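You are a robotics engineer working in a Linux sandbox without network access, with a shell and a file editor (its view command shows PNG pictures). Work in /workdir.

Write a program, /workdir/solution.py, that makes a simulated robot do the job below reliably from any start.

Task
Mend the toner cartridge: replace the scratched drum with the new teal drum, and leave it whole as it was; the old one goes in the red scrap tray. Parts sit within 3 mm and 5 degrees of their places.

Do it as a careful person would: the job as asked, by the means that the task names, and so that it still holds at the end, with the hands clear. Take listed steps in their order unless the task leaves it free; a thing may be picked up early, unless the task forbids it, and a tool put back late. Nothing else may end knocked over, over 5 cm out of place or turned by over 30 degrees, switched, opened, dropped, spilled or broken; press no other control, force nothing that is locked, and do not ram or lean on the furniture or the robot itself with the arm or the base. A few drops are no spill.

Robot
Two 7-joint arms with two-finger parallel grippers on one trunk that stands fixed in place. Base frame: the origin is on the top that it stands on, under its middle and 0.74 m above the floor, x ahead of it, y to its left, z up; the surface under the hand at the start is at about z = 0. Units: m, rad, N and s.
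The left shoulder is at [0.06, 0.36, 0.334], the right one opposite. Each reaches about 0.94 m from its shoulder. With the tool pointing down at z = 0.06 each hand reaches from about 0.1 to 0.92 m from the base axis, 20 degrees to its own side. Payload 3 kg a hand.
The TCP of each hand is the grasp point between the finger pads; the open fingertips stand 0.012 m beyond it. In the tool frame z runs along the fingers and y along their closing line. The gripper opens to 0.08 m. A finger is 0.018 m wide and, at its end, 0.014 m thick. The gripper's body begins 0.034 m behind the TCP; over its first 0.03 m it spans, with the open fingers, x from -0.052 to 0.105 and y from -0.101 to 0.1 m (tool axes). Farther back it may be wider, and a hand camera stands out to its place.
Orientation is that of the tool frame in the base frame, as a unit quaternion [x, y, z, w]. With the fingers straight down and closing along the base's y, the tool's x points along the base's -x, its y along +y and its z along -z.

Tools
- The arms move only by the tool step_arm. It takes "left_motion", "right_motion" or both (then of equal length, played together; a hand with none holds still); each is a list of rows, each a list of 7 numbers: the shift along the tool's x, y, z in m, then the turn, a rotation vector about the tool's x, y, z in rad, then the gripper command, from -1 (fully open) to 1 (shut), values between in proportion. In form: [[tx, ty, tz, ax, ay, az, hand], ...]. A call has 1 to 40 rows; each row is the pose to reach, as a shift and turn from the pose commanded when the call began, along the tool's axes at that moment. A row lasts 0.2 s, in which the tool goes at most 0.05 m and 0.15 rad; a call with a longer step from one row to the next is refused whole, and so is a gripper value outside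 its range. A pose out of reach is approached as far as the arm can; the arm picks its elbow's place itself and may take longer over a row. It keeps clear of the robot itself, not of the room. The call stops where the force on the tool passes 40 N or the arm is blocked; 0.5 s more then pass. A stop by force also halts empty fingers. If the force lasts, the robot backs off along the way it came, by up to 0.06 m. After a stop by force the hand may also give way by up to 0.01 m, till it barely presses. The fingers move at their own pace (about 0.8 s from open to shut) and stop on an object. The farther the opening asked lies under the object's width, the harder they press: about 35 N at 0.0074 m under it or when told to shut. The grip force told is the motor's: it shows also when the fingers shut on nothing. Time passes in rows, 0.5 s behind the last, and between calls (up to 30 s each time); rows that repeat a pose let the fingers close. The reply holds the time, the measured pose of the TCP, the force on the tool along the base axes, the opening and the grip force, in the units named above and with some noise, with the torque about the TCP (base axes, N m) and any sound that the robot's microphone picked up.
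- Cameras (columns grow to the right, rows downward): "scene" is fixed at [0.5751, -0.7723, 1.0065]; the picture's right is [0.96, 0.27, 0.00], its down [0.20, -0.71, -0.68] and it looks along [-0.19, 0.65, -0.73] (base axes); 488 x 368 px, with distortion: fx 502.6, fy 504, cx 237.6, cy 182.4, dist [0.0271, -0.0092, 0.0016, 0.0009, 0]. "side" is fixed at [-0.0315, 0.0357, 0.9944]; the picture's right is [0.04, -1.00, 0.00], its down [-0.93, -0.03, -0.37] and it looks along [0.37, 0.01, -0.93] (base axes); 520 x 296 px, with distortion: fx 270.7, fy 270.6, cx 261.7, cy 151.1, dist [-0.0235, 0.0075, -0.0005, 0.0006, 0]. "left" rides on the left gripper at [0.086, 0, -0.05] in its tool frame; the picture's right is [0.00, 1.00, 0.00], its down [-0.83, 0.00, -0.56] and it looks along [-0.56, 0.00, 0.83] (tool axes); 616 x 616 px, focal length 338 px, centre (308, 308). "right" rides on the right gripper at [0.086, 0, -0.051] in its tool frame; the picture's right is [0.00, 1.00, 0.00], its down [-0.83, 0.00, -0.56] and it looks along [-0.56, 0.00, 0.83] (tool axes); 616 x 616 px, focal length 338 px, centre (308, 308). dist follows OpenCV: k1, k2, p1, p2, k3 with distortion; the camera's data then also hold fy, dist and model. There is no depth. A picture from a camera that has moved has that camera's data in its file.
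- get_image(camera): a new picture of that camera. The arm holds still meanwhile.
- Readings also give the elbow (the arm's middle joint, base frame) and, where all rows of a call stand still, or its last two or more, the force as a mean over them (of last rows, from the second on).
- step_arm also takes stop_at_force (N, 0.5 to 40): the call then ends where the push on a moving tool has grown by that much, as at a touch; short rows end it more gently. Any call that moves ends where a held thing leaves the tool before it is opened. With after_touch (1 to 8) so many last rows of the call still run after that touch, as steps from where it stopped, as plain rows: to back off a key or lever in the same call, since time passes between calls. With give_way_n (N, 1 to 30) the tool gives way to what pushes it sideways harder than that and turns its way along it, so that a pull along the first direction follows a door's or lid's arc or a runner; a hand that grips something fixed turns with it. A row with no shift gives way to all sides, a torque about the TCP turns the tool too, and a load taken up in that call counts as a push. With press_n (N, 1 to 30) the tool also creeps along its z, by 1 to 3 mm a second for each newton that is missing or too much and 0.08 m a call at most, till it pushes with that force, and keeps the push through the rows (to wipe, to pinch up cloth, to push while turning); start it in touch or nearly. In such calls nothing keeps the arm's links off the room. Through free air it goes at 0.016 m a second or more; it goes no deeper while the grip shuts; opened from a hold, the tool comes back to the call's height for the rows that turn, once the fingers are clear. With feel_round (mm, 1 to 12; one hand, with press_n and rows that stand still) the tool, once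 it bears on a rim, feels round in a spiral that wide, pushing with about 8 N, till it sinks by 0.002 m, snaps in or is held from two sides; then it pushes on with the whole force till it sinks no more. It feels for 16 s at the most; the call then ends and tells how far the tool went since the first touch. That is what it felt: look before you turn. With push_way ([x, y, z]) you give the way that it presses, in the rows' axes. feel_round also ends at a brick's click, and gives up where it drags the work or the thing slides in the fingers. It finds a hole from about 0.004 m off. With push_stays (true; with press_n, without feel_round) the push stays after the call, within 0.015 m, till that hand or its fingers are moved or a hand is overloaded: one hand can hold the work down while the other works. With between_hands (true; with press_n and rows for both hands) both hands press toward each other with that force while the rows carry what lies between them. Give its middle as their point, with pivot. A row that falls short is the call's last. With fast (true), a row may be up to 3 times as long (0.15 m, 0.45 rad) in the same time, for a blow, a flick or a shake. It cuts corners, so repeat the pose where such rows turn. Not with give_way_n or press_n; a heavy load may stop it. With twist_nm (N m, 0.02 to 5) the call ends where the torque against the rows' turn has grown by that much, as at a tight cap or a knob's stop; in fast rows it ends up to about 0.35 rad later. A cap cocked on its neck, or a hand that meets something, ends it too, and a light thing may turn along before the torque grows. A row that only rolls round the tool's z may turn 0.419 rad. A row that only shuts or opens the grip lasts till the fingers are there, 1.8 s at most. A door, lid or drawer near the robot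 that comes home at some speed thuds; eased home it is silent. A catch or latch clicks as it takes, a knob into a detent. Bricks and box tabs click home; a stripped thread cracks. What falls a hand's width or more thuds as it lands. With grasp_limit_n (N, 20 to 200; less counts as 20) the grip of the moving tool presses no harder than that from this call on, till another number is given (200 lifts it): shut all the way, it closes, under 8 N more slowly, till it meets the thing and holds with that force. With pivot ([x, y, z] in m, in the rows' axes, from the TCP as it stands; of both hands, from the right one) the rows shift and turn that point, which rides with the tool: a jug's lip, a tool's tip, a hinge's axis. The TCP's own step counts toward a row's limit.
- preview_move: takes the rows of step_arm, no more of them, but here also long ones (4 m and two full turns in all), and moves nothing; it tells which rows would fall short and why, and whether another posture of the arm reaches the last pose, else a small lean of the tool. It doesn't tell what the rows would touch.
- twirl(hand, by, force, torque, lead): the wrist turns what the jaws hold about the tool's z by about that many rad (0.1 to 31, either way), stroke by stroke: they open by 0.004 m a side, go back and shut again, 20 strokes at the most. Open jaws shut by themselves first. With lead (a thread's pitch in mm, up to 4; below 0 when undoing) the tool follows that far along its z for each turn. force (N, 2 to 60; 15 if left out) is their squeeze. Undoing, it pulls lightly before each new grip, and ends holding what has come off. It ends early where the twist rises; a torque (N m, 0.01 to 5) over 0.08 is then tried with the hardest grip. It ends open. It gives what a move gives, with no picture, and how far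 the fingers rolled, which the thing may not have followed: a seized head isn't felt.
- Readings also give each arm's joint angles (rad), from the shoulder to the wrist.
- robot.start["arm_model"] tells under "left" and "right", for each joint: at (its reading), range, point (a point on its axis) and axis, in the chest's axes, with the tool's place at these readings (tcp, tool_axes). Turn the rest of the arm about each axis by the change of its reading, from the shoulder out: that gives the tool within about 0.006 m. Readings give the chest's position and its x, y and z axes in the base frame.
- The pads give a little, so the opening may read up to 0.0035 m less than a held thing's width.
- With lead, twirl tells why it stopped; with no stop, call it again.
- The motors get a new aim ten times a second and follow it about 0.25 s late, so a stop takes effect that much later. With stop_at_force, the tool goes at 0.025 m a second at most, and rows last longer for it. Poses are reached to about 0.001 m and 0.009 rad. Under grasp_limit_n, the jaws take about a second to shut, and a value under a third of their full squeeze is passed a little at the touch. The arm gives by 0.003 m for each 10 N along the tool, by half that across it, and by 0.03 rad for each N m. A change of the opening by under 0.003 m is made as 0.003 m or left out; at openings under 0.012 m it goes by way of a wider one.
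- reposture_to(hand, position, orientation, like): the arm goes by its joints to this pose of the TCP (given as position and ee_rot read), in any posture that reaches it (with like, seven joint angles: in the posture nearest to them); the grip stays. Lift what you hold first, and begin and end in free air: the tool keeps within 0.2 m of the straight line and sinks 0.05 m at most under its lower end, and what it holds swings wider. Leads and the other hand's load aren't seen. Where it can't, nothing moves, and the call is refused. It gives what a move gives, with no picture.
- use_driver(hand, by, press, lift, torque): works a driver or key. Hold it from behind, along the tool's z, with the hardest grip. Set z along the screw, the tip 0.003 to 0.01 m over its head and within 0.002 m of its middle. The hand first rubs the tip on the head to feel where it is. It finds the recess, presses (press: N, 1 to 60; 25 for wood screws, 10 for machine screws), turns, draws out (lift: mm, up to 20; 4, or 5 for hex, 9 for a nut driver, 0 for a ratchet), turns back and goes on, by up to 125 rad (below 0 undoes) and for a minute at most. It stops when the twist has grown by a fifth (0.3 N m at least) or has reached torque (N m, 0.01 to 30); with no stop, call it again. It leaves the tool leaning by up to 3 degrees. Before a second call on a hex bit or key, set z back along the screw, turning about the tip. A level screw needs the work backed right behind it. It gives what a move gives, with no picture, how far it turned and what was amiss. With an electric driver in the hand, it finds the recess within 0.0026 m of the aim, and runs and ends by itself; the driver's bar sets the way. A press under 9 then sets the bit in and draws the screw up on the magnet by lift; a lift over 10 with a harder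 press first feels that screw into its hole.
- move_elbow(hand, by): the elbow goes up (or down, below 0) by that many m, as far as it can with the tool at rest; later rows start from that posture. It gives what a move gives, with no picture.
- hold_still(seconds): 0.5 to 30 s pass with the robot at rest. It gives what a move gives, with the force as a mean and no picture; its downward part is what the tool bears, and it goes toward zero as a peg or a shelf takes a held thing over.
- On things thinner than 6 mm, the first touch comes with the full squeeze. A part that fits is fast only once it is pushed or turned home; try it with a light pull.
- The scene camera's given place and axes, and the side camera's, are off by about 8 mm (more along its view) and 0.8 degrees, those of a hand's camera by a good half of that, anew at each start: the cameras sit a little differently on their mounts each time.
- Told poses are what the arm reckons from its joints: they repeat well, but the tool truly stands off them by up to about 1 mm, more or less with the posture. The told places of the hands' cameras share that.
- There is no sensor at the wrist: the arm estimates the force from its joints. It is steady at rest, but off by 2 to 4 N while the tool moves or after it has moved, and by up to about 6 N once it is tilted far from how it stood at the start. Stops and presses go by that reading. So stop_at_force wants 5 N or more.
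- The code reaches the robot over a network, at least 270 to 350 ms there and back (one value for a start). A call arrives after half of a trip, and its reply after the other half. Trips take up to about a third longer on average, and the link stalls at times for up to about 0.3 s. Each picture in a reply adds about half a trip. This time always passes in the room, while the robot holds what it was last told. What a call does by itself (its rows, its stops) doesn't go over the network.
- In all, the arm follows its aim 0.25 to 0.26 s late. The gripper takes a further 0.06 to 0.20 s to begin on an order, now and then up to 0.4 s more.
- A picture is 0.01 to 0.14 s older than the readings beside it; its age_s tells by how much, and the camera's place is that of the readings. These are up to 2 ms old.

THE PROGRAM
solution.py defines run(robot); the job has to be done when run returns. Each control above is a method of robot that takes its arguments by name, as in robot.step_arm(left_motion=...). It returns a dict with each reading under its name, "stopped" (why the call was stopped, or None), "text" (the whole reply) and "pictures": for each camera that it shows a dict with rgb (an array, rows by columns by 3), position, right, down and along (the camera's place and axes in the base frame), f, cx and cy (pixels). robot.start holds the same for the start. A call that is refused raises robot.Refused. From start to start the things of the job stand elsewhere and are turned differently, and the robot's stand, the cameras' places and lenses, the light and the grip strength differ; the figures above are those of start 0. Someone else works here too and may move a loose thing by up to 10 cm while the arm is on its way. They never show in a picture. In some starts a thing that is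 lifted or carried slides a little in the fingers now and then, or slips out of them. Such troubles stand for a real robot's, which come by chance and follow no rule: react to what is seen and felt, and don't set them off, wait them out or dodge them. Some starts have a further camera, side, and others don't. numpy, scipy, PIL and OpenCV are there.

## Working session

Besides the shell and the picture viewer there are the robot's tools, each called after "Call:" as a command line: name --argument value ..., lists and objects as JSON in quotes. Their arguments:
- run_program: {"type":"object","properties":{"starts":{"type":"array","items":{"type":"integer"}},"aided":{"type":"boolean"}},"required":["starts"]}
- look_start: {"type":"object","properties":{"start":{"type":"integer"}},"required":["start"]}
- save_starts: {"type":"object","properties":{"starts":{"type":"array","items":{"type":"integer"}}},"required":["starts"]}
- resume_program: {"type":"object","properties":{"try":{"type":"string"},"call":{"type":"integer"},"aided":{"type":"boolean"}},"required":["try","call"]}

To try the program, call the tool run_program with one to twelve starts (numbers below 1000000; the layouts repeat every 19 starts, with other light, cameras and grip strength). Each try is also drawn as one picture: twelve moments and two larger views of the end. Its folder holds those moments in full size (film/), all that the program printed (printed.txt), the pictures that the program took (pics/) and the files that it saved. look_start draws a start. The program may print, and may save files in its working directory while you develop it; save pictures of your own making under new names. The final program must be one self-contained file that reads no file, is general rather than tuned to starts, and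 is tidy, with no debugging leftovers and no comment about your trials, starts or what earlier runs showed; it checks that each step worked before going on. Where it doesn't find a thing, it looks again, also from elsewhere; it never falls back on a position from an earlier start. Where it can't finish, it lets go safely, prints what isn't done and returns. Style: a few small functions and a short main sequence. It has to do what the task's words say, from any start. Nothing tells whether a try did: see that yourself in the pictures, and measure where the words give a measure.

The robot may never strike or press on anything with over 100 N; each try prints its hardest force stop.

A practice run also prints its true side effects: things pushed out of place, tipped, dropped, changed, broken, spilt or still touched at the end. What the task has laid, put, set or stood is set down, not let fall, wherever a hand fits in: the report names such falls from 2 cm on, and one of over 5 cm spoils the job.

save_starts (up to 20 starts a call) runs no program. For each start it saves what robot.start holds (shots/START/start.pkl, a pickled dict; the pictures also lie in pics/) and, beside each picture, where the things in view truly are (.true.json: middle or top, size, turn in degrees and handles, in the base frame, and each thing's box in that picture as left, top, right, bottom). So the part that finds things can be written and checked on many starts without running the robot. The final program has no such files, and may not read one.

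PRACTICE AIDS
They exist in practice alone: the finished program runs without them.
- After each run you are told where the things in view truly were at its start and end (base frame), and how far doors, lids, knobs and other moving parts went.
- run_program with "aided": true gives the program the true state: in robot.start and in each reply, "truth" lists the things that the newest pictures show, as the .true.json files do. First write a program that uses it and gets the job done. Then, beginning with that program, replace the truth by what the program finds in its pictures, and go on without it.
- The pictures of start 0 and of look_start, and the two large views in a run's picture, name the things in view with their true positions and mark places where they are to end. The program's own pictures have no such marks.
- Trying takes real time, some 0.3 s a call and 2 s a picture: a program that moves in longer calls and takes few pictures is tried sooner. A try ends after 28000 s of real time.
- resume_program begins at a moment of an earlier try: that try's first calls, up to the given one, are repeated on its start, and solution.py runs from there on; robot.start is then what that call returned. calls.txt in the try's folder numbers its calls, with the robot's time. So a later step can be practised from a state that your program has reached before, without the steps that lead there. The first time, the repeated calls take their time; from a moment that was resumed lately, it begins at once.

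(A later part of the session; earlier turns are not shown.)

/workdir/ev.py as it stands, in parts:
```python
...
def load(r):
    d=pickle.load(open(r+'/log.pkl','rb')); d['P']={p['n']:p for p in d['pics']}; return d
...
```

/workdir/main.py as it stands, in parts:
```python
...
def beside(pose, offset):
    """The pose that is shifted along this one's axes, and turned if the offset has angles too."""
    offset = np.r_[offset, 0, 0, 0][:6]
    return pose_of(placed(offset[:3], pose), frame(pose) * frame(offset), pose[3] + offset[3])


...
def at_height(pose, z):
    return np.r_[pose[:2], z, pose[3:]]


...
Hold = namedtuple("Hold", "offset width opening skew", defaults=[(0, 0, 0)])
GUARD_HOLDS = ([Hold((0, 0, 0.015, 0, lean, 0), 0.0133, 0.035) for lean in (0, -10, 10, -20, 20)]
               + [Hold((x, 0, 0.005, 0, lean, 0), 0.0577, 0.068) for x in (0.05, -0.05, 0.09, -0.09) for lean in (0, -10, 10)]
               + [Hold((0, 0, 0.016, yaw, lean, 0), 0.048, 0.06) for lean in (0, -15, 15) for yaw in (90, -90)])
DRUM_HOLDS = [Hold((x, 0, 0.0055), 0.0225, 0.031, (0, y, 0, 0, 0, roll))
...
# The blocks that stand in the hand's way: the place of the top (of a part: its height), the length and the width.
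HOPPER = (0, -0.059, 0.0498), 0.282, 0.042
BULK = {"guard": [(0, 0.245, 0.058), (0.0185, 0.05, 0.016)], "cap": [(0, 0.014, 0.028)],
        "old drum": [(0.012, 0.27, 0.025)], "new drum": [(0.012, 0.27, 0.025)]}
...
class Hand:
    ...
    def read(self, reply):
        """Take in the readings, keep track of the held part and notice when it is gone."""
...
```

```bash
cd /workdir; sed -n 420,740p main.py
```

```text
        self.width, self.load = width, None
        self.play([self.pose] * 4)

    def release(self, opening):
        self.jaws(opening)
        self.move(beside(self.pose, (0, 0, 0.04)), step=0.015)

    def reposture(self, pose, joints):
        with suppress(self.robot.Refused):
            turn = (frame(pose) * DOWN).as_quat().tolist()
            self.read(self.robot.reposture_to(hand=self.side, position=pose[:3].tolist(), orientation=turn, like=joints))


# ---------------------------------------------------------------- the job

@dataclass(eq=False)
class Part:
    thing: Thing
    holds: list
    carry: float
    seat: tuple
    rest: callable
    brace: tuple = None
    fast: bool = True
    pose: np.ndarray = None
    hold: Hold = None
    misses: int = 0


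class Job:
    def __init__(self, robot):
        self.robot, self.left, self.right = robot, Hand(robot, "left"), Hand(robot, "right")
        self.guard = Part(GUARD, GUARD_HOLDS, 0.1, GUARD_SEAT, lambda: self.free_place, GUARD_BRACE)
        self.old = Part(OLD_DRUM, DRUM_HOLDS, 0.105, DRUM_SEAT, lambda: beside(self.tray, DRUM_IN_TRAY))
        self.new = Part(NEW_DRUM, DRUM_HOLDS, 0.105, DRUM_SEAT, lambda: self.spare, fast=False)
        self.caps = [Part(CAP, CAP_HOLDS[end], 0.085, CAP_SEAT[end], lambda end=end: beside(self.body, CAP_REST[end]),
                          CAP_BRACE[end]) for end in (-1, 1)]
        self.parts = [self.guard, *self.caps, self.old, self.new]
        self.survey_shifts = itertools.cycle(SEARCH)

    def rise(self):
        for hand in (self.left, self.right):
            hand.move(at_height(hand.pose, 0.4))
        self.left.width = 0
        self.left.move(PARK)

    def picture(self, pose, height):
        self.right.travel(pose, height)
        return self.robot.get_image(camera="right")["pictures"]["right"]

    def survey(self):
        """Look over the table from several places, and find the cartridge, the tray and the new drum."""
        shift = np.r_[next(self.survey_shifts), 0, 0, 0] / 2
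        pictures = [self.picture(pose + shift, self.right.pose[2]) for pose in SURVEY]
        self.mount = calibrate(pictures)
        self.gain = 120 / np.median([p["rgb"] for p in pictures], axis=(0, 1, 2))
        self.views = [View(p, self.mount, self.gain) for p in pictures]
        self.body, self.tray = beside(self.glimpse(GUARD), -GUARD_SEAT), self.glimpse(TRAY)
        self.mount[2] += self.locate(LABEL, beside(self.body, LABEL_PLACE))[2] - LABEL_PLACE[2]
        self.new.pose = self.spare = self.locate(NEW_DRUM, self.glimpse(NEW_DRUM))
        self.home = self.find_cartridge()
        self.work_place = self.within_reach(self.home)
        return True

    def within_reach(self, body):
        """The nearest pose of the cartridge at which its far cap is well in reach."""
        for shift in (0, -0.025, -0.045, -0.06):
            beyond = beside(body, np.add(CAP_SEAT[1], (shift + 0.013, 0, 0)))
            if self.right.reaches(at_height(beyond, 0.12), beyond):
                break
        return beside(body, (shift, 0, 0))

    def choose_place(self):
        """Choose a bare place on the table to lay the guard on."""
        taken = [(beside(self.body, (0, -0.028, 0)), 0.29, 0.11), (self.tray, 0.315, 0.09), (self.spare, 0.27, 0.06)]
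        for self.free_place in free_places(self.views, taken, self.body):
            if all(any(self.holds(self.guard, self.free_place + shift, self.guard.pose)) for shift in LEEWAY):
                return True
        self.survey()
        raise Trouble("there is no free place for the guard")

    def glimpse(self, thing):
        for pose in patches(self.views, thing):
            return pose
        raise Trouble(f"the {thing.name} is not to be seen")

    def look(self, thing, near, search=(0, 0, 0)):
        """Two views of a place, from side by side above it."""
        self.right.width = 0.08
        ahead = 0.075 - 0.35 * np.ptp(thing.shape[:, 0])
        middle = beside(np.r_[near[:2], 0.175, near[3], 0, 0], np.add(search, (ahead, 0, 0)))
        middle[0] = np.clip(middle[0], 0.19 if middle[1] < 0.27 else 0.29, 0.42)
        return [View(self.picture(beside(middle, (0, y, 0, 0, 10, 0)), 0.13), self.mount, self.gain) for y in (0.03, -0.03)]

    def locate(self, thing, near):
        """The exact pose of a thing, seen from right above it; if it is gone, it is searched for."""
        for search in SEARCH:
            pose = find(self.look(thing, near, search), thing, near)
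            if pose is not None and (any(search) or apart(pose, near) > 0.03):
                pose = find(self.look(thing, pose), thing, pose)
            if pose is not None:
                return pose
        raise Trouble(f"the {thing.name} is not to be found")

    def find_cartridge(self):
        self.body = at_height(beside(self.locate(LABEL, beside(self.body, LABEL_PLACE)), -LABEL_PLACE), 0)
        for part in self.parts:
            if part.fast:
                part.pose = beside(self.body, part.seat)
        return self.body

    def is_seated(self, part):
        return within(part.pose, beside(self.body, part.seat), SEATED)

    def obstacles(self, but):
        """The blocks that the hand has to keep clear of while it handles a part; loose parts get room to spare."""
        blocks = [(beside(self.body, HOPPER[0]), *HOPPER[1:])]
        blocks += [(beside(self.tray, (0, y, 0)), 0.31, 0.008) for y in (-0.041, 0.041)]
        return blocks + [(beside(part.pose, (0, 0, top if self.is_seated(part) else top + 0.007)), length, width)
                         for part in self.parts if part is not but for top, length, width in BULK[part.thing.name]]

    def holds(self, part, start, goal):
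        """The holds that are in reach and clear of other things at both poses; those that graze one come last."""
        blocks, choice = self.obstacles(part), []
        for hold in part.holds:
            ends = beside(beside(start, hold.skew), hold.offset), beside(goal, hold.offset)
            taking, leaving = (intrusion(placed(hand_shape(hold.opening), pose), blocks) for pose in ends)
            if taking < 0.008 and leaving < 0.003:
                choice.append((round(max(taking, leaving) / 0.002), hold, ends))
        for _, hold, ends in sorted(choice, key=lambda option: option[0]):
            if all(self.right.reaches(at_height(pose, 0.12), pose, pose + LEEWAY[0] * 0.6) for pose in ends):
                yield hold

    def grasp(self, part, goal):
        """Take hold of a part, if it can be brought to the goal; after a miss the next hold is tried."""
        hand, holds = self.right, itertools.cycle(self.holds(part, part.pose, goal))
        hold = next(itertools.islice(holds, part.misses, None), None)
        if hold is None:
            return False
        pose, hand.width = beside(beside(part.pose, hold.skew), hold.offset), hold.opening
        above = beside(pose, (0, 0, 0.022))
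        hand.hover(above, 0.11)
        hand.feel(above, pose, 12, 0.003)
        if hand.pose[2] < pose[2] + 0.005:
            hand.jaws(0)
        if abs(hand.opening - hold.width) > 0.003:
            part.misses += 1
            hand.release(hold.opening)
            raise Trouble(f"the fingers missed the {part.thing.name}")
        error = offset_of(hand.pose, pose) * [1, 0, 1, 0, 1, 0]
        part.hold, part.misses = hold._replace(offset=beside(np.r_[hold.offset, 0, 0, 0][:6], error)), 0
        return True

    def drag_out(self, drum, goal):
        """Drag a drum along its axis under the fingertips, out of a gap that is too narrow to grip it in."""
        hand, blocks, along = self.right, self.obstacles(drum), offset_of(drum.pose, self.body)[0]
        gear_first = any(self.holds(drum, beside(drum.pose, (-0.08 - along, 0, 0)), goal))
        by = np.clip((-0.08 if gear_first else 0.11) - along, -0.1, 0.1)
        strokes = [[beside(drum.pose, (x - 0.01, y, 0.0235)) for x in (-by / 2, 0, by / 2)] for y in (0, 0.004, -0.004, 0.007, -0.007)]
        start, _, end = min(strokes, key=lambda way: max(0, *(intrusion(placed(hand_shape(0.002), p), blocks) for p in way)))
        hand.width = 0
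        hand.hover(raised(start, 0.018), 0.11)
        hand.feel(raised(start, 0.018), raised(start, -0.008))
        hand.play(hand.steps([hand.pose + end - start], 0.004), press_n=6)
        hand.move(raised(hand.pose, 0.04))
        drum.pose, drum.misses = drum.pose + end - start, 0

    def way_to_brace(self, part):
        """The left hand's way to above a spot on the hopper that it can reach beside the right hand."""
        for shift in (0, -0.008, -0.016):
            over = raised(beside(beside(beside(self.body, (0, shift, 0)), part.brace), (0, 0, 0.012)), 0.024)
            back = beside(over, (0, 0, 0.13))
            if self.left.reaches(at_height(back, 0.32), back, over, raised(over, -0.02)):
                return [at_height(back, 0.32), back, over]
        part.misses += 1
        raise Trouble("the left hand cannot reach the cartridge")

    def pull_off(self, part):
        """Pull the held part out of its seat while the left hand holds the cartridge down."""
        left, right, way = self.left, self.right, self.way_to_brace(part)
        try:
            left.move(*way)
            left.feel(way[-1], raised(way[-1], -0.026))
            down = (frame(left.pose) * DOWN).inv().apply([0, 0, -1]).tolist()
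            left.play([left.pose] * 8, press_n=25, push_stays=True, push_way=down)
            told = right.feel(right.pose, raised(right.pose, 0.014), 35, 0.002)
            if right.reply["stopped"] and "pop" not in told:
                raise Trouble(f"the {part.thing.name} does not come off")
            right.load, part.fast = part, False
        finally:
            left.move(*way[::-1], PARK)
        right.read(left.reply)

    def lift(self, part):
        """Lift a loose part; a long one is first drawn out from under the bulge of an arm's foot."""
        hand, part.fast = self.right, False
        hand.load = part
        for x, y, radius in OWN_FEET[:2]:
            away = min(spine(part.thing, part.pose) - [x, y], key=np.linalg.norm)
            lack = radius + 0.03 - np.linalg.norm(away)
            if lack > 0.005 and part.thing is not CAP:
                hand.move(hand.pose + np.r_[lack * away / np.linalg.norm(away), 0.002, 0, 0, 0], step=0.008)
        hand.move(raised(hand.pose, 0.025), step=0.005)

    def set_down(self, part, goal, force=6):
        """Lower the held part until it bears: what was told, and how far above its goal it stopped."""
        hand, pose = self.right, beside(goal, part.hold.offset)
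        hand.hover(raised(pose, 0.018), part.carry)
        told = hand.feel(raised(pose, 0.018), raised(pose, -0.0004 * force - 0.004), force)
        if not hand.reply["stopped"]:
            raise Trouble(f"nothing bears the {part.thing.name}")
        return told, hand.pose[2] - pose[2]

    def push_home(self, part, seat):
        for x in (0, 0.002, -0.002):
            told, proud = self.set_down(part, beside(seat, (x, 0, 0)), 30 if part.brace else 6)
            part.fast = "snap" in told
            if part.fast or (not part.brace and proud < 0.004):
                return
        raise Trouble(f"the {part.thing.name} does not go into its seat")

    def free_hand(self):
        """Put what the right hand carries down, at its rest or else right below, and let go."""
        hand = self.right
        try:
            if hand.load:
                self.set_down(hand.load, hand.load.rest())
        except Trouble:
            if hand.load:
                hand.feel(hand.pose, at_height(hand.pose, 0.013))
        if hand.width == 0 and hand.opening > 0.005:
            hand.release(min(hand.opening + 0.008, 0.08))

    def is_there(self, part, to_seat):
        """Look where a part and its goal are, and tell whether it is in its seat, or at its rest."""
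        if part is self.old:
            self.tray = self.locate(TRAY, self.tray)
        if not part.fast:
            part.pose = self.locate(part.thing, part.pose)
        if part is self.new and not part.hold:
            self.spare = part.pose
        if not to_seat and within(part.pose, part.rest(), ASIDE):
            return True
        from_label = np.linalg.norm(spine(part.thing, part.pose) - placed(LABEL_PLACE, self.body)[:2], axis=1).min()
        if part.pose[2] < 0.055 or from_label > 0.045:
            self.find_cartridge()
        return to_seat and (part.fast or not part.brace) and self.is_seated(part)

    def bring(self, part, to_seat):
        """Move a part to its seat or its rest, unless it is there; by way of its rest if the hold has to change."""
        if self.is_there(part, to_seat):
            return True
        seat = beside(self.body, part.seat)
        goal = seat if to_seat else part.rest()
        if not self.grasp(part, goal):
            goal = part.rest()
            if not to_seat or not self.grasp(part, goal):
                if not part.brace and part.pose[2] < 0.025:
                    self.drag_out(part, goal)
                raise Trouble(f"the {part.thing.name} lies where it cannot be gripped")
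        (self.pull_off if part.brace and self.is_seated(part) else self.lift)(part)
        (self.push_home if goal is seat else self.set_down)(part, goal)
        self.right.release(part.hold.opening)
        return part.fast

    def slide(self, goal):
        """Look where the cartridge is: if it is not yet at the goal, slide it there by its guard."""
        if apart(self.find_cartridge(), goal) < 0.01:
            return True
        seat = beside(goal, GUARD_SEAT)
        if not self.grasp(self.guard, seat):
            raise Trouble("the guard is out of reach")
        self.right.move(beside(seat, self.guard.hold.offset), step=0.004)
        self.right.release(self.guard.hold.opening)
        self.body = goal
        return False

    def withdraw(self):
        """Take both hands clear; the right arm takes its usual posture, which drifts in work close to the trunk."""
        if apart(self.left.pose, PARK) > 0.05:
            self.left.move(at_height(self.left.pose, PARK[2]), PARK)
        self.right.travel(OVERVIEW, 0.13)
        self.right.reposture(OVERVIEW, OVERVIEW_JOINTS)

    def insist(self, step):
        """Repeat a step, each time from the overview with empty hands, until it finds its work done."""
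        for _ in range(ATTEMPTS):
            try:
                self.free_hand()
                self.withdraw()
                if step():
                    return True
            except (Trouble, ValueError, self.robot.Refused) as trouble:
                print("Trying again:", trouble)
        return False


def run(robot):
    job = Job(robot)
    steps = {
        "find the things": job.survey,
        "slide the cartridge into reach": lambda: job.slide(job.work_place),
        "choose a place for the guard": job.choose_place,
        "take the guard off": lambda: job.bring(job.guard, to_seat=False),
        "take the right cap off": lambda: job.bring(job.caps[0], to_seat=False),
        "take the left cap off": lambda: job.bring(job.caps[1], to_seat=False),
        "put the old drum in the scrap tray": lambda: job.bring(job.old, to_seat=False),
        "put the new drum in": lambda: job.bring(job.new, to_seat=True),
        "put the left cap on": lambda: job.bring(job.caps[1], to_seat=True),
        "put the right cap on": lambda: job.bring(job.caps[0], to_seat=True),
        "put the guard on": lambda: job.bring(job.guard, to_seat=True),
        "slide the cartridge back": lambda: job.slide(job.home),
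    }
    job.rise()
    undone = list(itertools.dropwhile(lambda name: job.insist(steps[name]), steps))
    job.insist(lambda: True)
    print("Not done: " + "; ".join(undone) if undone else "The cartridge is mended.")
```

```bash
cd /workdir; ls runs | tail -8; cat runs/040_start1/printed.txt | head -40; cat tg.py | head -40; ls shots | head -50; python3 - <<'E'
import json
d=json.load(open('shots/1/pics/000_scene.true.json'))
print(json.dumps(d)[:2500])
E
```

```text
039_start14
039_start5
039_start6
040_start1
040_start12
040_start14
040_start5
040_start6
Trying again: the new drum slipped out of the fingers
Trying again: the fingers missed the new drum
Trying again: the fingers missed the new drum
Trying again: the fingers missed the new drum
Trying again: the fingers missed the new drum
shove [0.334 0.314] [0.    0.095] 0.0575
[0.339 0.404]
Trying again: the guard lies where it cannot be gripped
Trying again: the guard lies where it cannot be gripped
Trying again: the guard lies where it cannot be gripped
Trying again: the guard lies where it cannot be gripped
Trying again: the guard lies where it cannot be gripped
Trying again: the guard lies where it cannot be gripped
Trying again: the guard lies where it cannot be gripped
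Trying again: the guard lies where it cannot be gripped
Trying again: the guard lies where it cannot be gripped
Trying again: the guard lies where it cannot be gripped
Trying again: the guard lies where it cannot be gripped
Not done: put the guard on; slide the cartridge back
exec(open('main.py').read())
np.set_printoptions(precision=3,suppress=True)
class Rb:
    start={f'{s}_{k}':v for s in('left','right') for k,v in (('position',[.3,0,.3]),('ee_rot',[0,1,0,0]),('opening',.08))}
j=Job(Rb()); j.right.reaches=lambda *a:True
j.body=np.array([.198,.04,0,90,0,0.]); j.tray=np.array([.438,.04,.03,90,0,0.]); j.new.pose=j.spare=np.array([.323,.057,.026,90,0,0.]); j.free_place=np.array([.105,.11,.01,90,0,0.])
for p in j.parts[:4]: p.pose=beside(j.body,p.seat)
def show(p,g,t): 
    H=list(j.holds(p,p.pose,g)); print(t,len(H),[(tuple(h.offset),h.skew) for h in H[:3]])
for p in j.parts[:4]: show(p,p.rest(),p.thing.name+' off'); p.pose=p.rest()
keep=j.new.pose
for y in (-.025,.0,.1,.116):
    j.new.pose=np.array([.325,y,.026,90,0,0.]); show(j.new,beside(j.body,DRUM_SEAT),f'new {y}')
j.new.pose=np.array([.2215,.037,.045,90,0,0.]); show(j.new,beside(j.body,DRUM_SEAT),'new in cavity')
j.new.pose=np.array([.293,.037,.014,90,0,0.]); show(j.new,beside(j.body,DRUM_SEAT),'new behind')
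for p in (j.new,*j.caps[::-1],j.guard): show(p,beside(j.body,p.seat),p.thing.name+' on'); q=p.pose; p.pose=beside(j.body,p.seat)
j.guard.pose=np.array([.105,.0,.011,90,0,0]); show(j.guard,j.free_place,'fetch')
0
1
10
100
101
102
103
104
105
106
107
108
109
11
12
13
14
15
16
17
18
19
2
20
25
3
32
38
39
4
44
5
51
57
6
7
70
8
9
{"time_s": 0.0, "things": [{"name": "new teal drum", "centre": [0.242, 0.133, 0.026], "size": [0.268, 0.029, 0.029], "yaw": -96.0, "tilt": 0, "foot_top_z": [0.012, 0.041], "box": [270, 185, 321, 282]}, {"name": "bearing cap", "centre": [0.098, 0.223, 0.046], "size": [0.011, 0.026, 0.018], "yaw": -90.0, "tilt": 0, "foot_top_z": [0.037, 0.055], "box": [212, 207, 224, 216]}, {"name": "bearing cap", "centre": [0.098, -0.043, 0.046], "size": [0.011, 0.026, 0.018], "yaw": -90.0, "tilt": 0, "foot_top_z": [0.037, 0.055], "box": [260, 312, 276, 325]}, {"name": "drum guard", "centre": [0.107, 0.09, 0.057], "size": [0.244, 0.058, 0.029], "yaw": -90.0, "tilt": 0, "foot_top_z": [0.042, 0.071], "box": [212, 210, 284, 318]}, {"name": "scratched drum", "centre": [0.098, 0.09, 0.034], "size": [0.268, 0.029, 0.029], "yaw": -90.0, "tilt": 0, "foot_top_z": [0.019, 0.048], "box": [257, 310, 271, 320]}, {"name": "tray", "top": [0.338, 0.09, 0.004], "size": [0.304, 0.078], "yaw": -90.0}, {"name": "cartridge leaflet", "centre": [0.511, 0.126, 0.133], "size": [0.42, 0.193, 0.265], "yaw": -87.0, "tilt": 0, "foot_top_z": [0.0, 0.265], "box": [312, 59, 487, 292]}, {"name": "red scrap tray", "centre": [0.338, 0.09, 0.015], "size": [0.31, 0.084, 0.03], "yaw": -90.0, "tilt": 0, "foot_top_z": [0.0, 0.03], "box": [293, 177, 396, 301]}]}
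```

```bash
cd /workdir; python3 lg.py runs/040_start1 | grep -n -i "image" | sed -n 30,60p; ls runs/040_start1/pics | wc -l; cat pv.py
```

```text
252
import pickle,sys,cv2,numpy as np,os
out=[]
for a in sys.argv[2:]:
    r,ns=a.split(':'); d=pickle.load(open(f'runs/{r}/log.pkl','rb'))
    for p in d['pics']:
        if ns=='all' or str(p['n']) in ns.split(','):
            im=(255*(p['rgb'][...,::-1]/255.)**0.7).astype(np.uint8); S=int(os.environ.get('S',616)); im=cv2.resize(im,(S,S),interpolation=cv2.INTER_AREA)
            cv2.putText(im,f"{r} {p['n']}",(4,16),0,0.5,(0,255,255),1); out.append(im)
c=int(sys.argv[1])
while len(out)%c: out.append(out[0]*0)
cv2.imwrite('view/m.png',np.vstack([np.hstack(out[i:i+c]) for i in range(0,len(out),c)]))
```

```bash
cd /workdir; python3 - <<'E'
import pickle
d=pickle.load(open('runs/040_start1/log.pkl','rb'))
print([(p['n'],[round(float(x),2) for x in p['position']]) for p in d['pics']][:80])
E
```

```text
[(7, [0.29, 0.05, 0.35]), (9, [0.28, 0.02, 0.38]), (11, [0.34, 0.05, 0.34]), (13, [0.28, -0.09, 0.21]), (15, [0.2, 0.01, 0.21]), (17, [0.3, 0.17, 0.31]), (19, [0.16, 0.06, 0.24]), (21, [0.22, 0.06, 0.24]), (23, [0.21, 0.06, 0.24]), (25, [0.27, 0.05, 0.24]), (27, [0.16, 0.06, 0.24]), (29, [0.22, 0.06, 0.24]), (36, [0.16, 0.06, 0.24]), (38, [0.22, 0.06, 0.24]), (51, [0.16, 0.01, 0.24]), (53, [0.22, 0.01, 0.24]), (95, [0.16, 0.01, 0.24]), (97, [0.22, 0.01, 0.24]), (118, [0.3, 0.32, 0.24]), (120, [0.3, 0.32, 0.24]), (124, [0.16, 0.01, 0.24]), (126, [0.22, 0.01, 0.24]), (148, [0.16, -0.06, 0.24]), (150, [0.22, -0.06, 0.24]), (154, [0.16, 0.01, 0.24]), (156, [0.22, 0.01, 0.24]), (177, [0.16, 0.14, 0.24]), (179, [0.22, 0.14, 0.24]), (183, [0.31, -0.02, 0.24]), (185, [0.37, -0.02, 0.24]), (187, [0.16, 0.01, 0.24]), (189, [0.22, 0.01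, 0.24]), (206, [0.31, -0.02, 0.24]), (208, [0.37, -0.02, 0.24]), (210, [0.3, 0.01, 0.24]), (212, [0.36, 0.01, 0.24]), (216, [0.2, 0.06, 0.24]), (218, [0.26, 0.05, 0.24]), (220, [0.16, 0.01, 0.24]), (222, [0.22, 0.01, 0.24]), (234, [0.16, 0.02, 0.24]), (236, [0.21, 0.02, 0.24]), (238, [0.16, 0.06, 0.24]), (240, [0.22, 0.06, 0.24]), (242, [0.16, 0.01, 0.24]), (244, [0.22, 0.01, 0.24]), (255, [0.16, 0.06, 0.24]), (257, [0.22, 0.06, 0.24]), (259, [0.16, 0.01, 0.24]), (261, [0.22, 0.01, 0.24]), (274, [0.16, 0.06, 0.24]), (276, [0.22, 0.06, 0.24]), (278, [0.16, 0.01, 0.24]), (280, [0.22, 0.01, 0.24]), (295, [0.16, 0.06, 0.24]), (297, [0.22, 0.06, 0.24]), (299, [0.16, 0.01, 0.24]), (301, [0.22, 0.01, 0.24]), (318, [0.16, 0.06, 0.24]), (320, [0.22, 0.06, 0.24]), (322, [0.16, 0.01, 0.24]), (324, [0.22, 0.01, 0.24]), (348, [0.16, -0.03, 0.24]), (350, [0.22, -0.04, 0.24]), (352, [0.16, 0.01, 0.24]), (354, [0.22, 0.01, 0.24]), (358, [0.16, 0.14, 0.24]), (360, [0.22, 0.14, 0.24]), (362, [0.16, 0.01, 0.24]), (364, [0.22, 0.01, 0.24]), (380, [0.16, -0.06, 0.24]), (382, [0.22, -0.06, 0.24]), (384, [0.16, 0.01, 0.24]), (386, [0.22, 0.01, 0.24]), (402, [0.3, 0.32, 0.24]), (404, [0.31, 0.32, 0.24]), (415, [0.3, 0.32, 0.24]), (417, [0.31, 0.32, 0.24]), (419, [0.31, 0.32, 0.24]), (421, [0.31, 0.32, 0.24])]
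```

```bash
cd /workdir; python3 pv.py 2 040_start1:216,234,238,415
```

```text
(no output)
```

View /workdir/view/m.png

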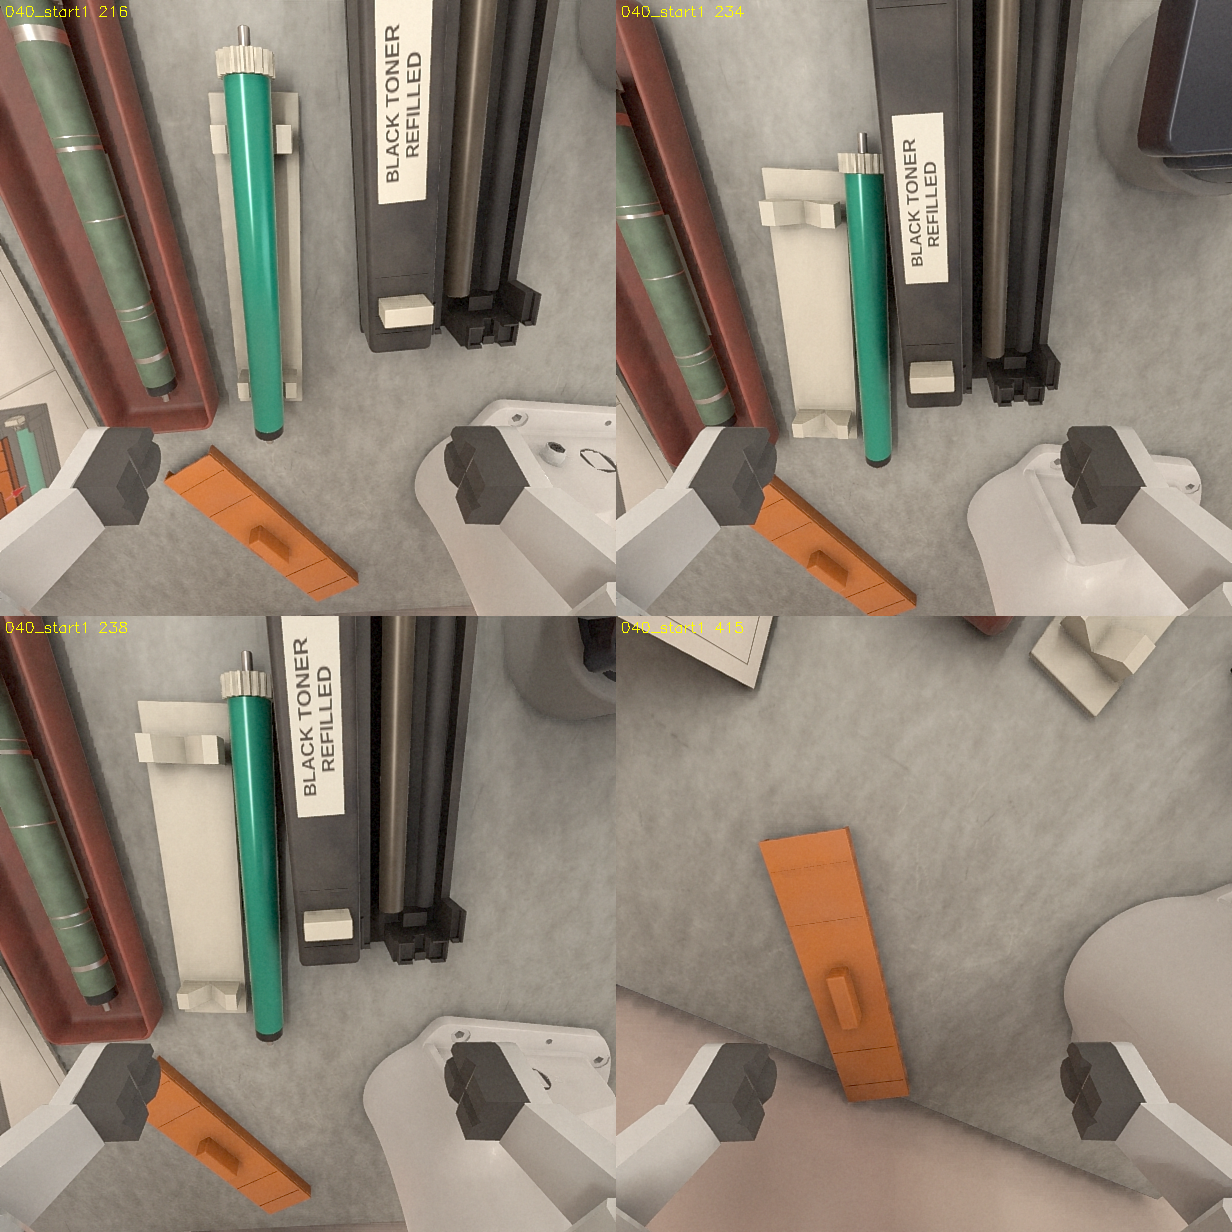

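```bash
cd /workdir; cp main.py main_v5.py; python3 - <<'E'
s=open('main.py').read()
s=s.replace("""               + [Hold((x, 0, 0.005, 0, lean, 0), 0.0577, 0.068) for x in (0.05, -0.05, 0.09, -0.09) for lean in (0, -10, 10)]
""","""               + [Hold((x, 0, 0.005, 0, lean, 0), 0.0577, 0.068) for x in (0.05, -0.05, 0.09, -0.09, -0.11) for lean in (0, -10, 10, -20)]
""")
s=s.replace("""        blocks += [(beside(self.tray, (0, y, 0)), 0.31, 0.008) for y in (-0.041, 0.041)]
""","""        blocks += [(beside(self.tray, (0, y, 0)), 0.31, 0.008) for y in (-0.041, 0.041)]
        blocks += [(beside(at_height(self.spare, SADDLE_TOP), (x, 0, 0)), 0.022, 0.05) for x in (-0.085, 0.085)]
""")
s=s.replace("""HOPPER = (0, -0.059, 0.0498), 0.282, 0.042
""","""HOPPER, SADDLE_TOP = ((0, -0.059, 0.0498), 0.282, 0.042), 0.024
""")
open('main.py','w').write(s)
E
python3 tg.py; python3 lg.py runs/040_start6 30 110 | cut -c1-220
```

```text
guard off 16 [((0, 0, 0.015, 0, 0, 0), (0, 0, 0)), ((0, 0, 0.015, 0, -10, 0), (0, 0, 0)), ((0, 0, 0.015, 0, 10, 0), (0, 0, 0))]
cap off 5 [((-0.003, 0, 0.002, 0, 6, 0), (0, 0, 0)), ((-0.003, 0, 0.002, 0, 12, 0), (0, 0, 0)), ((-0.003, 0, 0.002, 0, 0, 0), (0, 0, 0))]
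cap off 5 [((0.003, 0, 0.002, 0, 0, 0), (0, 0, 0)), ((0.003, 0, 0.002, 0, -6, 0), (0, 0, 0)), ((0.003, 0, 0.002, 0, -12, 0), (0, 0, 0))]
old drum off 40 [((0, 0, 0.0055), (0, 0, 0, 0, 0, 0)), ((0.025, 0, 0.0055), (0, 0, 0, 0, 0, 0)), ((-0.025, 0, 0.0055), (0, 0, 0, 0, 0, 0))]
new -0.025 12 [((0.025, 0, 0.0055), (0, 0, 0, 0, 0, 0)), ((0.025, 0, 0.0055), (0, 0.003, 0, 0, 0, 0)), ((0.025, 0, 0.0055), (0, -0.003, 0, 0, 0, 0))]
new 0.0 12 [((0, 0, 0.0055), (0, 0, 0, 0, 0, 0)), ((0.025, 0, 0.0055), (0, 0, 0, 0, 0, 0)), ((0, 0, 0.0055), (0, 0.003, 0, 0, 0, 0))]
new 0.1 15 [((-0.025, 0, 0.0055), (0, 0, 0, 0, 0, 0)), ((-0.05, 0, 0.0055), (0, 0, 0, 0, 0, 0)), ((-0.025, 0, 0.0055), (0, 0.003, 0, 0, 0, 0))]
new 0.116 17 [((-0.05, 0, 0.0055), (0, 0, 0, 0, 0, 0)), ((-0.05, 0, 0.0055), (0, 0.003, 0, 0, 0, 0)), ((-0.05, 0, 0.0055), (0, -0.003, 0, 0, 0, 0))]
new in cavity 10 [((-0.025, 0, 0.0055), (0, 0, 0, 0, 0, -30)), ((-0.05, 0, 0.0055), (0, 0, 0, 0, 0, -30)), ((-0.07, 0, 0.0055), (0, 0, 0, 0, 0, -30))]
new behind 0 []
new drum on 0 []
cap on 5 [((0.003, 0, 0.002, 0, 0, 0), (0, 0, 0)), ((0.003, 0, 0.002, 0, -6, 0), (0, 0, 0)), ((0.003, 0, 0.002, 0, -12, 0), (0, 0, 0))]
cap on 5 [((-0.003, 0, 0.002, 0, 6, 0), (0, 0, 0)), ((-0.003, 0, 0.002, 0, 12, 0), (0, 0, 0)), ((-0.003, 0, 0.002, 0, 0, 0), (0, 0, 0))]
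guard on 9 [((0, 0, 0.015, 0, 0, 0), (0, 0, 0)), ((0, 0, 0.015, 0, -10, 0), (0, 0, 0)), ((0, 0, 0.015, 0, 10, 0), (0, 0, 0))]
fetch 16 [((0, 0, 0.015, 0, 0, 0), (0, 0, 0)), ((0, 0, 0.015, 0, -10, 0), (0, 0, 0)), ((0, 0, 0.015, 0, 10, 0), (0, 0, 0))]
30 survey>within_>reaches ow 4, 5, 6, 7 (row 4: the arm would meet the other arm; short by 0.03 m and 0.035 rad; no clear posture reaches the last
31 survey>within_>reaches ow 3, 4, 5, 6 (row 3: the arm would meet the other arm; short by 0.005 m and 0.0 rad; no clear posture reaches the last 
32 survey>within_>reaches ow 4, 5, 6 (row 4: the arm would meet the other arm; short by 0.026 m and 0.035 rad; no clear posture reaches the last p
33 survey>within_>reaches OK
34 54s withdra>travel>move R [278.8  80.1 300.1] e[-1.2  0.1  0.1] o80.0 F[-2  0 -2] 
35 55s withdra>repostu R [280.4  80.1 299.9]  o80.0 F[-4  1 -3] 
40 slide>grasp>holds>reaches OK
41 slide>grasp>holds>reaches ow 7, 8 (row 7: the arm would meet the robot's body; short by 0.019 m and 0.0 rad; no clear posture reaches the last pos
42 slide>grasp>holds>reaches OK
43 slide>grasp>holds>reaches ow 6, 7, 8 (row 6: the arm would meet the robot's body; short by 0.017 m and 0.0 rad; no clear posture reaches the last 
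44 slide>grasp>holds>reaches OK
45 slide>grasp>holds>reaches OK
46 64s slide>grasp>hover>travel>move R [105.8  93.5  98.4] e[ 0.2 -0.4 -0.3] o34.9 F[-1  1 -2] 
47 65s slide>grasp>hover>move R [105.4  94.3  88.2] e[-0.2  0.4 -0.5] o34.9 F[-1  2  0] 
48 68s slide>grasp>feel R [105.9  90.6  68.4] e[0.3 0.5 1.4] o34.9 F[-1  1  0] 
49 70s slide>grasp>jaws R [106.1  90.8  68.5] e[0.2 0.2 0.1] o13.4 F[-1  2  1] 
50 73s slide>move R [106.   30.9  68.6] e[0.4 0.1 0.1] o13.4 F[-1  4 -2]  C[ 97. 163.  46.] -90/0 C[  98. -103.   46.] -90/0 G[106.  30.  57.] -90/0 O[98. 30. 34.] -90/12 B[126.  30.  25.] -90/0
51 75s slide>release>jaws R [105.1  30.1  68.3] e[-0.9 -0.8 -0.3] o35.2 F[-3  0  0]  C[106. 163.  46.] -90/0 C[ 105. -103.   46.] -90/0 G[115.  30.  57.] -90/0 O[106.  30.  34.] -90/15 B[134.  30.  25.] -90/0
52 77s slide>release>move R [105.5  36.8 106.9] e[ 0.4 -0.3 -0.8] o35.5 F[-2  1 -3] 
53 79s withdra>travel>move R [279.9  78.6 300.7] e[-0.1 -1.4  0.7] o35.5 F[-3  0 -3] 
54 80s withdra>repostu R [280.2  79.4 299.8]  o35.5 F[-5  0 -3] 
59 88s withdra>travel>move R [279.9  79.9 300.1] e[-0.1 -0.1  0.1] o79.7 F[-2  1 -3] 
60 88s withdra>repostu R [279.8  79.9 300.1]  o79.7 F[-2  1 -3] 
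61 choose_>holds>reaches ow 9, 10, 11, 12 (row 9: the arm would meet the robot's body; short by 0.03 m and 0.0 rad; no clear posture reaches the 
62 choose_>holds>reaches ow 9, 10, 11, 12 (row 9: the arm would meet the robot's body; short by 0.033 m and 0.0 rad; no clear posture reaches the
63 choose_>holds>reaches ow 8, 9, 10, 11, 12 (row 8: the arm would meet the robot's body; short by 0.009 m and 0.0 rad; no clear posture reaches 
64 choose_>holds>reaches ow 8, 9, 10, 11, 12 (row 8: the arm would meet the robot's body; short by 0.007 m and 0.017 rad; no clear posture reache
65 choose_>holds>reaches ow 8, 9, 10, 11, 12 (row 8: the arm would meet the other arm; short by 0.029 m and 0.0 rad; no clear posture reaches the
66 choose_>holds>reaches OK
67 choose_>holds>reaches OK
68 choose_>holds>reaches ow 10, 11, 12, 13 (row 10: the arm would meet the robot's body; short by 0.03 m and 0.0 rad; no clear posture reaches th
69 choose_>holds>reaches ow 10, 11, 12, 13 (row 10: the arm would meet the robot's body; short by 0.032 m and 0.0 rad; no clear posture reaches t
70 choose_>holds>reaches ow 9, 10, 11, 12, 13 (row 9: the arm would meet the robot's body; short by 0.01 m and 0.0 rad; no clear posture reaches 
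71 choose_>holds>reaches ow 9, 10, 11, 12, 13 (row 9: the arm would meet the robot's body; short by 0.006 m and 0.017 rad; no clear posture reach
72 choose_>holds>reaches ow 9, 10, 11, 12, 13 (row 9: the arm would meet the other arm; short by 0.024 m and 0.0 rad; no clear posture reaches th
73 choose_>holds>reaches OK
74 choose_>holds>reaches OK
75 95s withdra>travel>move R [279.8  79.9 300.1] e[-0.2 -0.1  0.1] o79.7 F[-2  1 -3] 
76 96s withdra>repostu R [279.8  79.9 300.1]  o79.7 F[-2  1 -3] 
81 _bring_>bring>grasp>holds>reaches ow 7 (row 7: the arm would meet the robot's body; short by 0.004 m and 0.0 rad; no clear posture reaches the last pose f
82 _bring_>bring>grasp>holds>reaches ow 6, 7 (row 6: the arm would meet the robot's body; short by 0.01 m and 0.0 rad; no clear posture reaches the last pose
83 _bring_>bring>grasp>holds>reaches OK
84 _bring_>bring>grasp>holds>reaches ow 7, 8, 9, 10, 11 (row 7: the arm would meet the robot's body; short by 0.011 m and 0.0 rad; no clear posture reaches t
85 _bring_>bring>grasp>holds>reaches ow 6, 7 (row 6: the arm would meet the robot's body; short by 0.023 m and 0.0 rad; no clear posture reaches the last pos
86 _bring_>bring>grasp>holds>reaches OK
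87 _bring_>bring>grasp>holds>reaches ow 7, 8, 9, 10, 11 (row 7: the arm would meet the other arm; short by 0.025 m and 0.017 rad; no clear posture reaches th
88 _bring_>bring>grasp>holds>reaches OK
89 _bring_>bring>grasp>holds>reaches OK
90 109s _bring_>bring>grasp>hover>travel>move R [112.3  30.5 100.9] e[-1.1  0.9  0.9] o59.8 F[-1 -1 -3] 
91 111s _bring_>bring>grasp>hover>move R [113.4  29.5  88.9] e[ 0.  -0.1 -1.1] o59.8 F[-1 -1 -2] 
92 113s _bring_>bring>grasp>feel R [113.6  29.6  68.8] e[0.2 0.  0.8] o59.8 F[-1  1 -2] 
93 115s _bring_>bring>grasp>jaws R [113.7  29.6  68.9] e[0.1 0.  0.1] o47.4 F[-1  1 -2]  B[134.  29.  25.] -90/0
94 _bring_>bring>pull_of>way_to_>reaches OK
95 120s _bring_>bring>pull_of>move L [168.6 140.6  82.9] e[-0.7 -0.8  1.1] o0.0 F[ 0 -2  1] 
96 124s _bring_>bring>pull_of>feel L [169.7 141.2  67.3] e[ 0.4 -0.2 11.4] o0.0 F[-1 -1  1] STOP in row 12  C[106. 162.  46.] -90/0 C[ 105. -104.   46.] -90/0 G[114.  29.  57.] -90/0 O[106.  29.  34.] -90/15
97 126s _bring_>bring>pull_of L [169.7 141.4  66.8] e[ 0.   0.2 -0.5] o0.0 F[-5  0 27] 
98 128s _bring_>bring>pull_of>feel R [113.8  29.3  82.8] e[ 0.3 -0.2  0.1] o47.4 F[-4 -1 -5] heard: pop  G[115.  29.  71.] -90/0
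99 133s _bring_>bring>pull_of>move L [497.8 398.6 448. ] e[-1.9 -1.7 -2.3] o0.0 F[ 0 -1  0]  C[106. 163.  46.] -90/0 C[ 105. -103.   46.] -90/0 O[106.  30.  34.] -90/15 B[134.  30.  25.] -90/0
100 137s _bring_>bring>set_dow>hover>travel>move R [235.1 330.3  54.8] e[-0.2  0.3 -0.1] o47.4 F[-1  2 -3]  G[236. 330.  43.] -90/0
101 138s _bring_>bring>set_dow>hover>move R [235.6 329.8  45.2] e[ 0.3 -0.2  0.3] o47.4 F[-2  2 -2]  G[237. 330.  33.] -90/0
102 142s _bring_>bring>set_dow>feel R [234.9 330.7  26.8] e[-0.4  0.7  6.3] o47.4 F[-2  0 -2] STOP in row 16  G[236. 331.  15.] -90/0
103 144s _bring_>bring>release>jaws R [235.  330.6  26.8] e[ 0.1 -0.1  0. ] o60.5 F[-2  0 -4] 
104 145s _bring_>bring>release>move R [235.1 330.   66.7] e[-0.1 -0.5 -0.1] o60.5 F[-1 -1 -3] 
105 152s withdra>travel>move R [279.2  79.6 299.9] e[-0.8 -0.4 -0.1] o60.5 F[-2  2 -2] 
106 156s withdra>repostu R [280.   80.2 300. ]  o60.5 F[-3  1 -1] 
```

```bash
cd /workdir; cat dev.py; echo ------; cat drop.py; echo ------; cat mv.py; tail -2 solution.py
```

```text
# ---- development wrapper
import pickle as _pk, inspect as _in, traceback as _tb
_run = run
_FALLBACK = True
_DROP = None
_NM = {'guard': ('drum guard', -0.005), 'new drum': ('new teal drum', 0), 'old drum': ('scratched drum', 0), 'cap': ('bearing cap', 0.009), 'scrap tray': ('red scrap tray', 0.015), 'cartridge': ('refilled toner cartridge', 0)}
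class _Spy:
    def __init__(s, r):
        s.Refused = r.Refused
        s._r, s.start, s.log, s.n, s.pics, s.looks, s.truth = r, r.start, [], 0, [], [], None
    def __getattr__(s, name):
        def call(**k):
            st = '>'.join([f.function for f in _in.stack(0)[1:] if f.function not in ('run', '_run', '<module>', 'play', '<genexpr>', '<listcomp>', '<lambda>', 'insist', '_run_code', '_run_module_as_main', 'run_path', '_run_module_code', '_look')][::-1])
            if _DROP and name == 'step_arm': k = _DROP(s, st, k)
            rep = getattr(s._r, name)(**k); s.n += 1
            e = {a: b for a, b in rep.items() if a != 'pictures'}; e.update(n=s.n, call=name, stack=st, opts={a: b for a, b in k.items() if 'motion' not in a}, side='left' if 'left_motion' in k else 'right')
            e['row'] = k.get(e['side'] + '_motion', [None])[-1]; s.log.append(e)
            s.truth = rep.get('truth') or s.truth
            if name == 'get_image':
                p = dict(rep['pictures'][k['camera']]); p['truth'] = rep.get('truth'); p['n'] = s.n; p['stack'] = st; s.pics.append(p)
            return rep
        return call
def run(robot):
    global find
    s = _Spy(robot); s.jobs = jobs = []
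    init, find0 = Job.__init__, find
    def spy_init(self, r): jobs.append(self); init(self, r)
    def find(views, thing, near):
        pose = find0(views, thing, near); T = []
        for t in s.truth or []:
            if t['name'] == _NM[thing.name][0]:
                p = np.array([*t['centre'], t['yaw'], 0, 0.]); p[2] += _NM[thing.name][1]; p[3] += 180 * round((near[3] - p[3]) / 180)
                T.append((beside(p, (0, -0.0322, 0.0248)) if thing is LABEL else p, t.get('tilt', 0)))
        tp, tilt = min(T, key=lambda p: apart(p[0], near), default=(None, 0))
        s.looks.append(dict(thing=thing.name, near=near.copy(), pics=[p['n'] for p in s.pics[-len(views):]], pose=None if pose is None else pose.copy(), true=tp, tilt=tilt))
        if tp is not None and (pose is None or np.linalg.norm((pose - tp)[:3]) > 0.003):
            print('vision', s.n, thing.name, None if pose is None else np.round((pose - tp)[:4] * [1e3, 1e3, 1e3, 1], 1))
            if _FALLBACK: return tp
        return pose
    Job.__init__ = spy_init
    try: _run(s)
    except Exception: print(_tb.format_exc()[-900:])
    j = jobs[0]
    _pk.dump(dict(log=s.log, pics=s.pics, looks=s.looks, mount=getattr(j, 'mount', None), gain=getattr(j, 'gain', None)), open('log.pkl', 'wb'))
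------

# ---- practice hook: lets go of a drum at a chosen place
def _DROP(s, st, k):
    if 'set_down>hover>travel' not in st or 'right_motion' not in k or getattr(s.jobs[0], '_done', 0): return k
    j = s.jobs[0]; name, dx = _PLAN[round(s.start["right_position"][1], 4)]
    if j.right.load is None or j.right.load.thing.name != name: return k
    j._done = 1; h = j.right; print('DROP', name, dx)
    over = np.r_[j.body[0] + dx, h.pose[1], 0.1, h.pose[3:]]
    rows = h.motion(h.steps([at_height(h.pose, 0.1), over], 0.04))['right_motion']
    return {'right_motion': rows + [rows[-1][:6] + [-0.1]] * 5 + [rows[-1][:6] + [1]] * 6}
------

# ---- practice hook: shove the laid guard by its near end
_bring = Job.bring
def _bring_mv(self, part, to_seat):
    if part is self.guard and to_seat and not getattr(self, '_moved', 0):
        self._moved = 1; by = np.r_[_PLAN[round(self.robot.start["right_position"][1], 4)], 0, 0, 0, 0]
        h = self.right; pose = beside(self.locate(GUARD, part.pose), (-0.11, 0, 0.005, 0, -10, 0)); h.width = 0.068
        h.hover(raised(pose, 0.025), 0.11); h.feel(raised(pose, 0.025), pose, 12, 0.003); h.jaws(0)
        print('shove', np.round(pose[:2], 3), by[:2], h.opening)
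        h.move(pose + by, step=0.008); print(np.round(h.pose[:2], 3)); h.release(0.068)
        return False
    return _bring(self, part, to_seat)
Job.bring = _bring_mv
Job.bring = _bring_mv
_FALLBACK=False; _PLAN={0.0841:(0.0,0.095),0.0234:(-0.03,0.09),-0.0002:(0.07,0.07),-0.0751:(0.08,0.05),-0.1686:(-0.07,0.07)}
```

```bash
cd /workdir; python3 - <<'E'
s=open('drop.py').read()
s=s.replace('_PLAN[round(s.start["right_position"][1], 4)]','_PLAN.get(round(s.start["right_position"][1], 4), (None, 0))')
open('drop.py','w').write(s)
s=open('mv.py').read()
s=s.replace("_PLAN[","_MV[").replace("not getattr(self, '_moved', 0):","not getattr(self, '_moved', 0) and round(self.robot.start['right_position'][1], 4) in _MV:")
open('mv.py','w').write(s)
E
(cat main.py dev.py drop.py mv.py; echo "_FALLBACK=False; _PLAN={-0.1242:('old drum',0.097),-0.085:('old drum',0.06),-0.0963:('new drum',0.06),-0.1222:('new drum',0.1)}; _MV={0.0841:(0.0,0.095),0.0234:(0.03,0.09)}") > solution.py; python3 -c "import solution"
```

```text
(no output)
```

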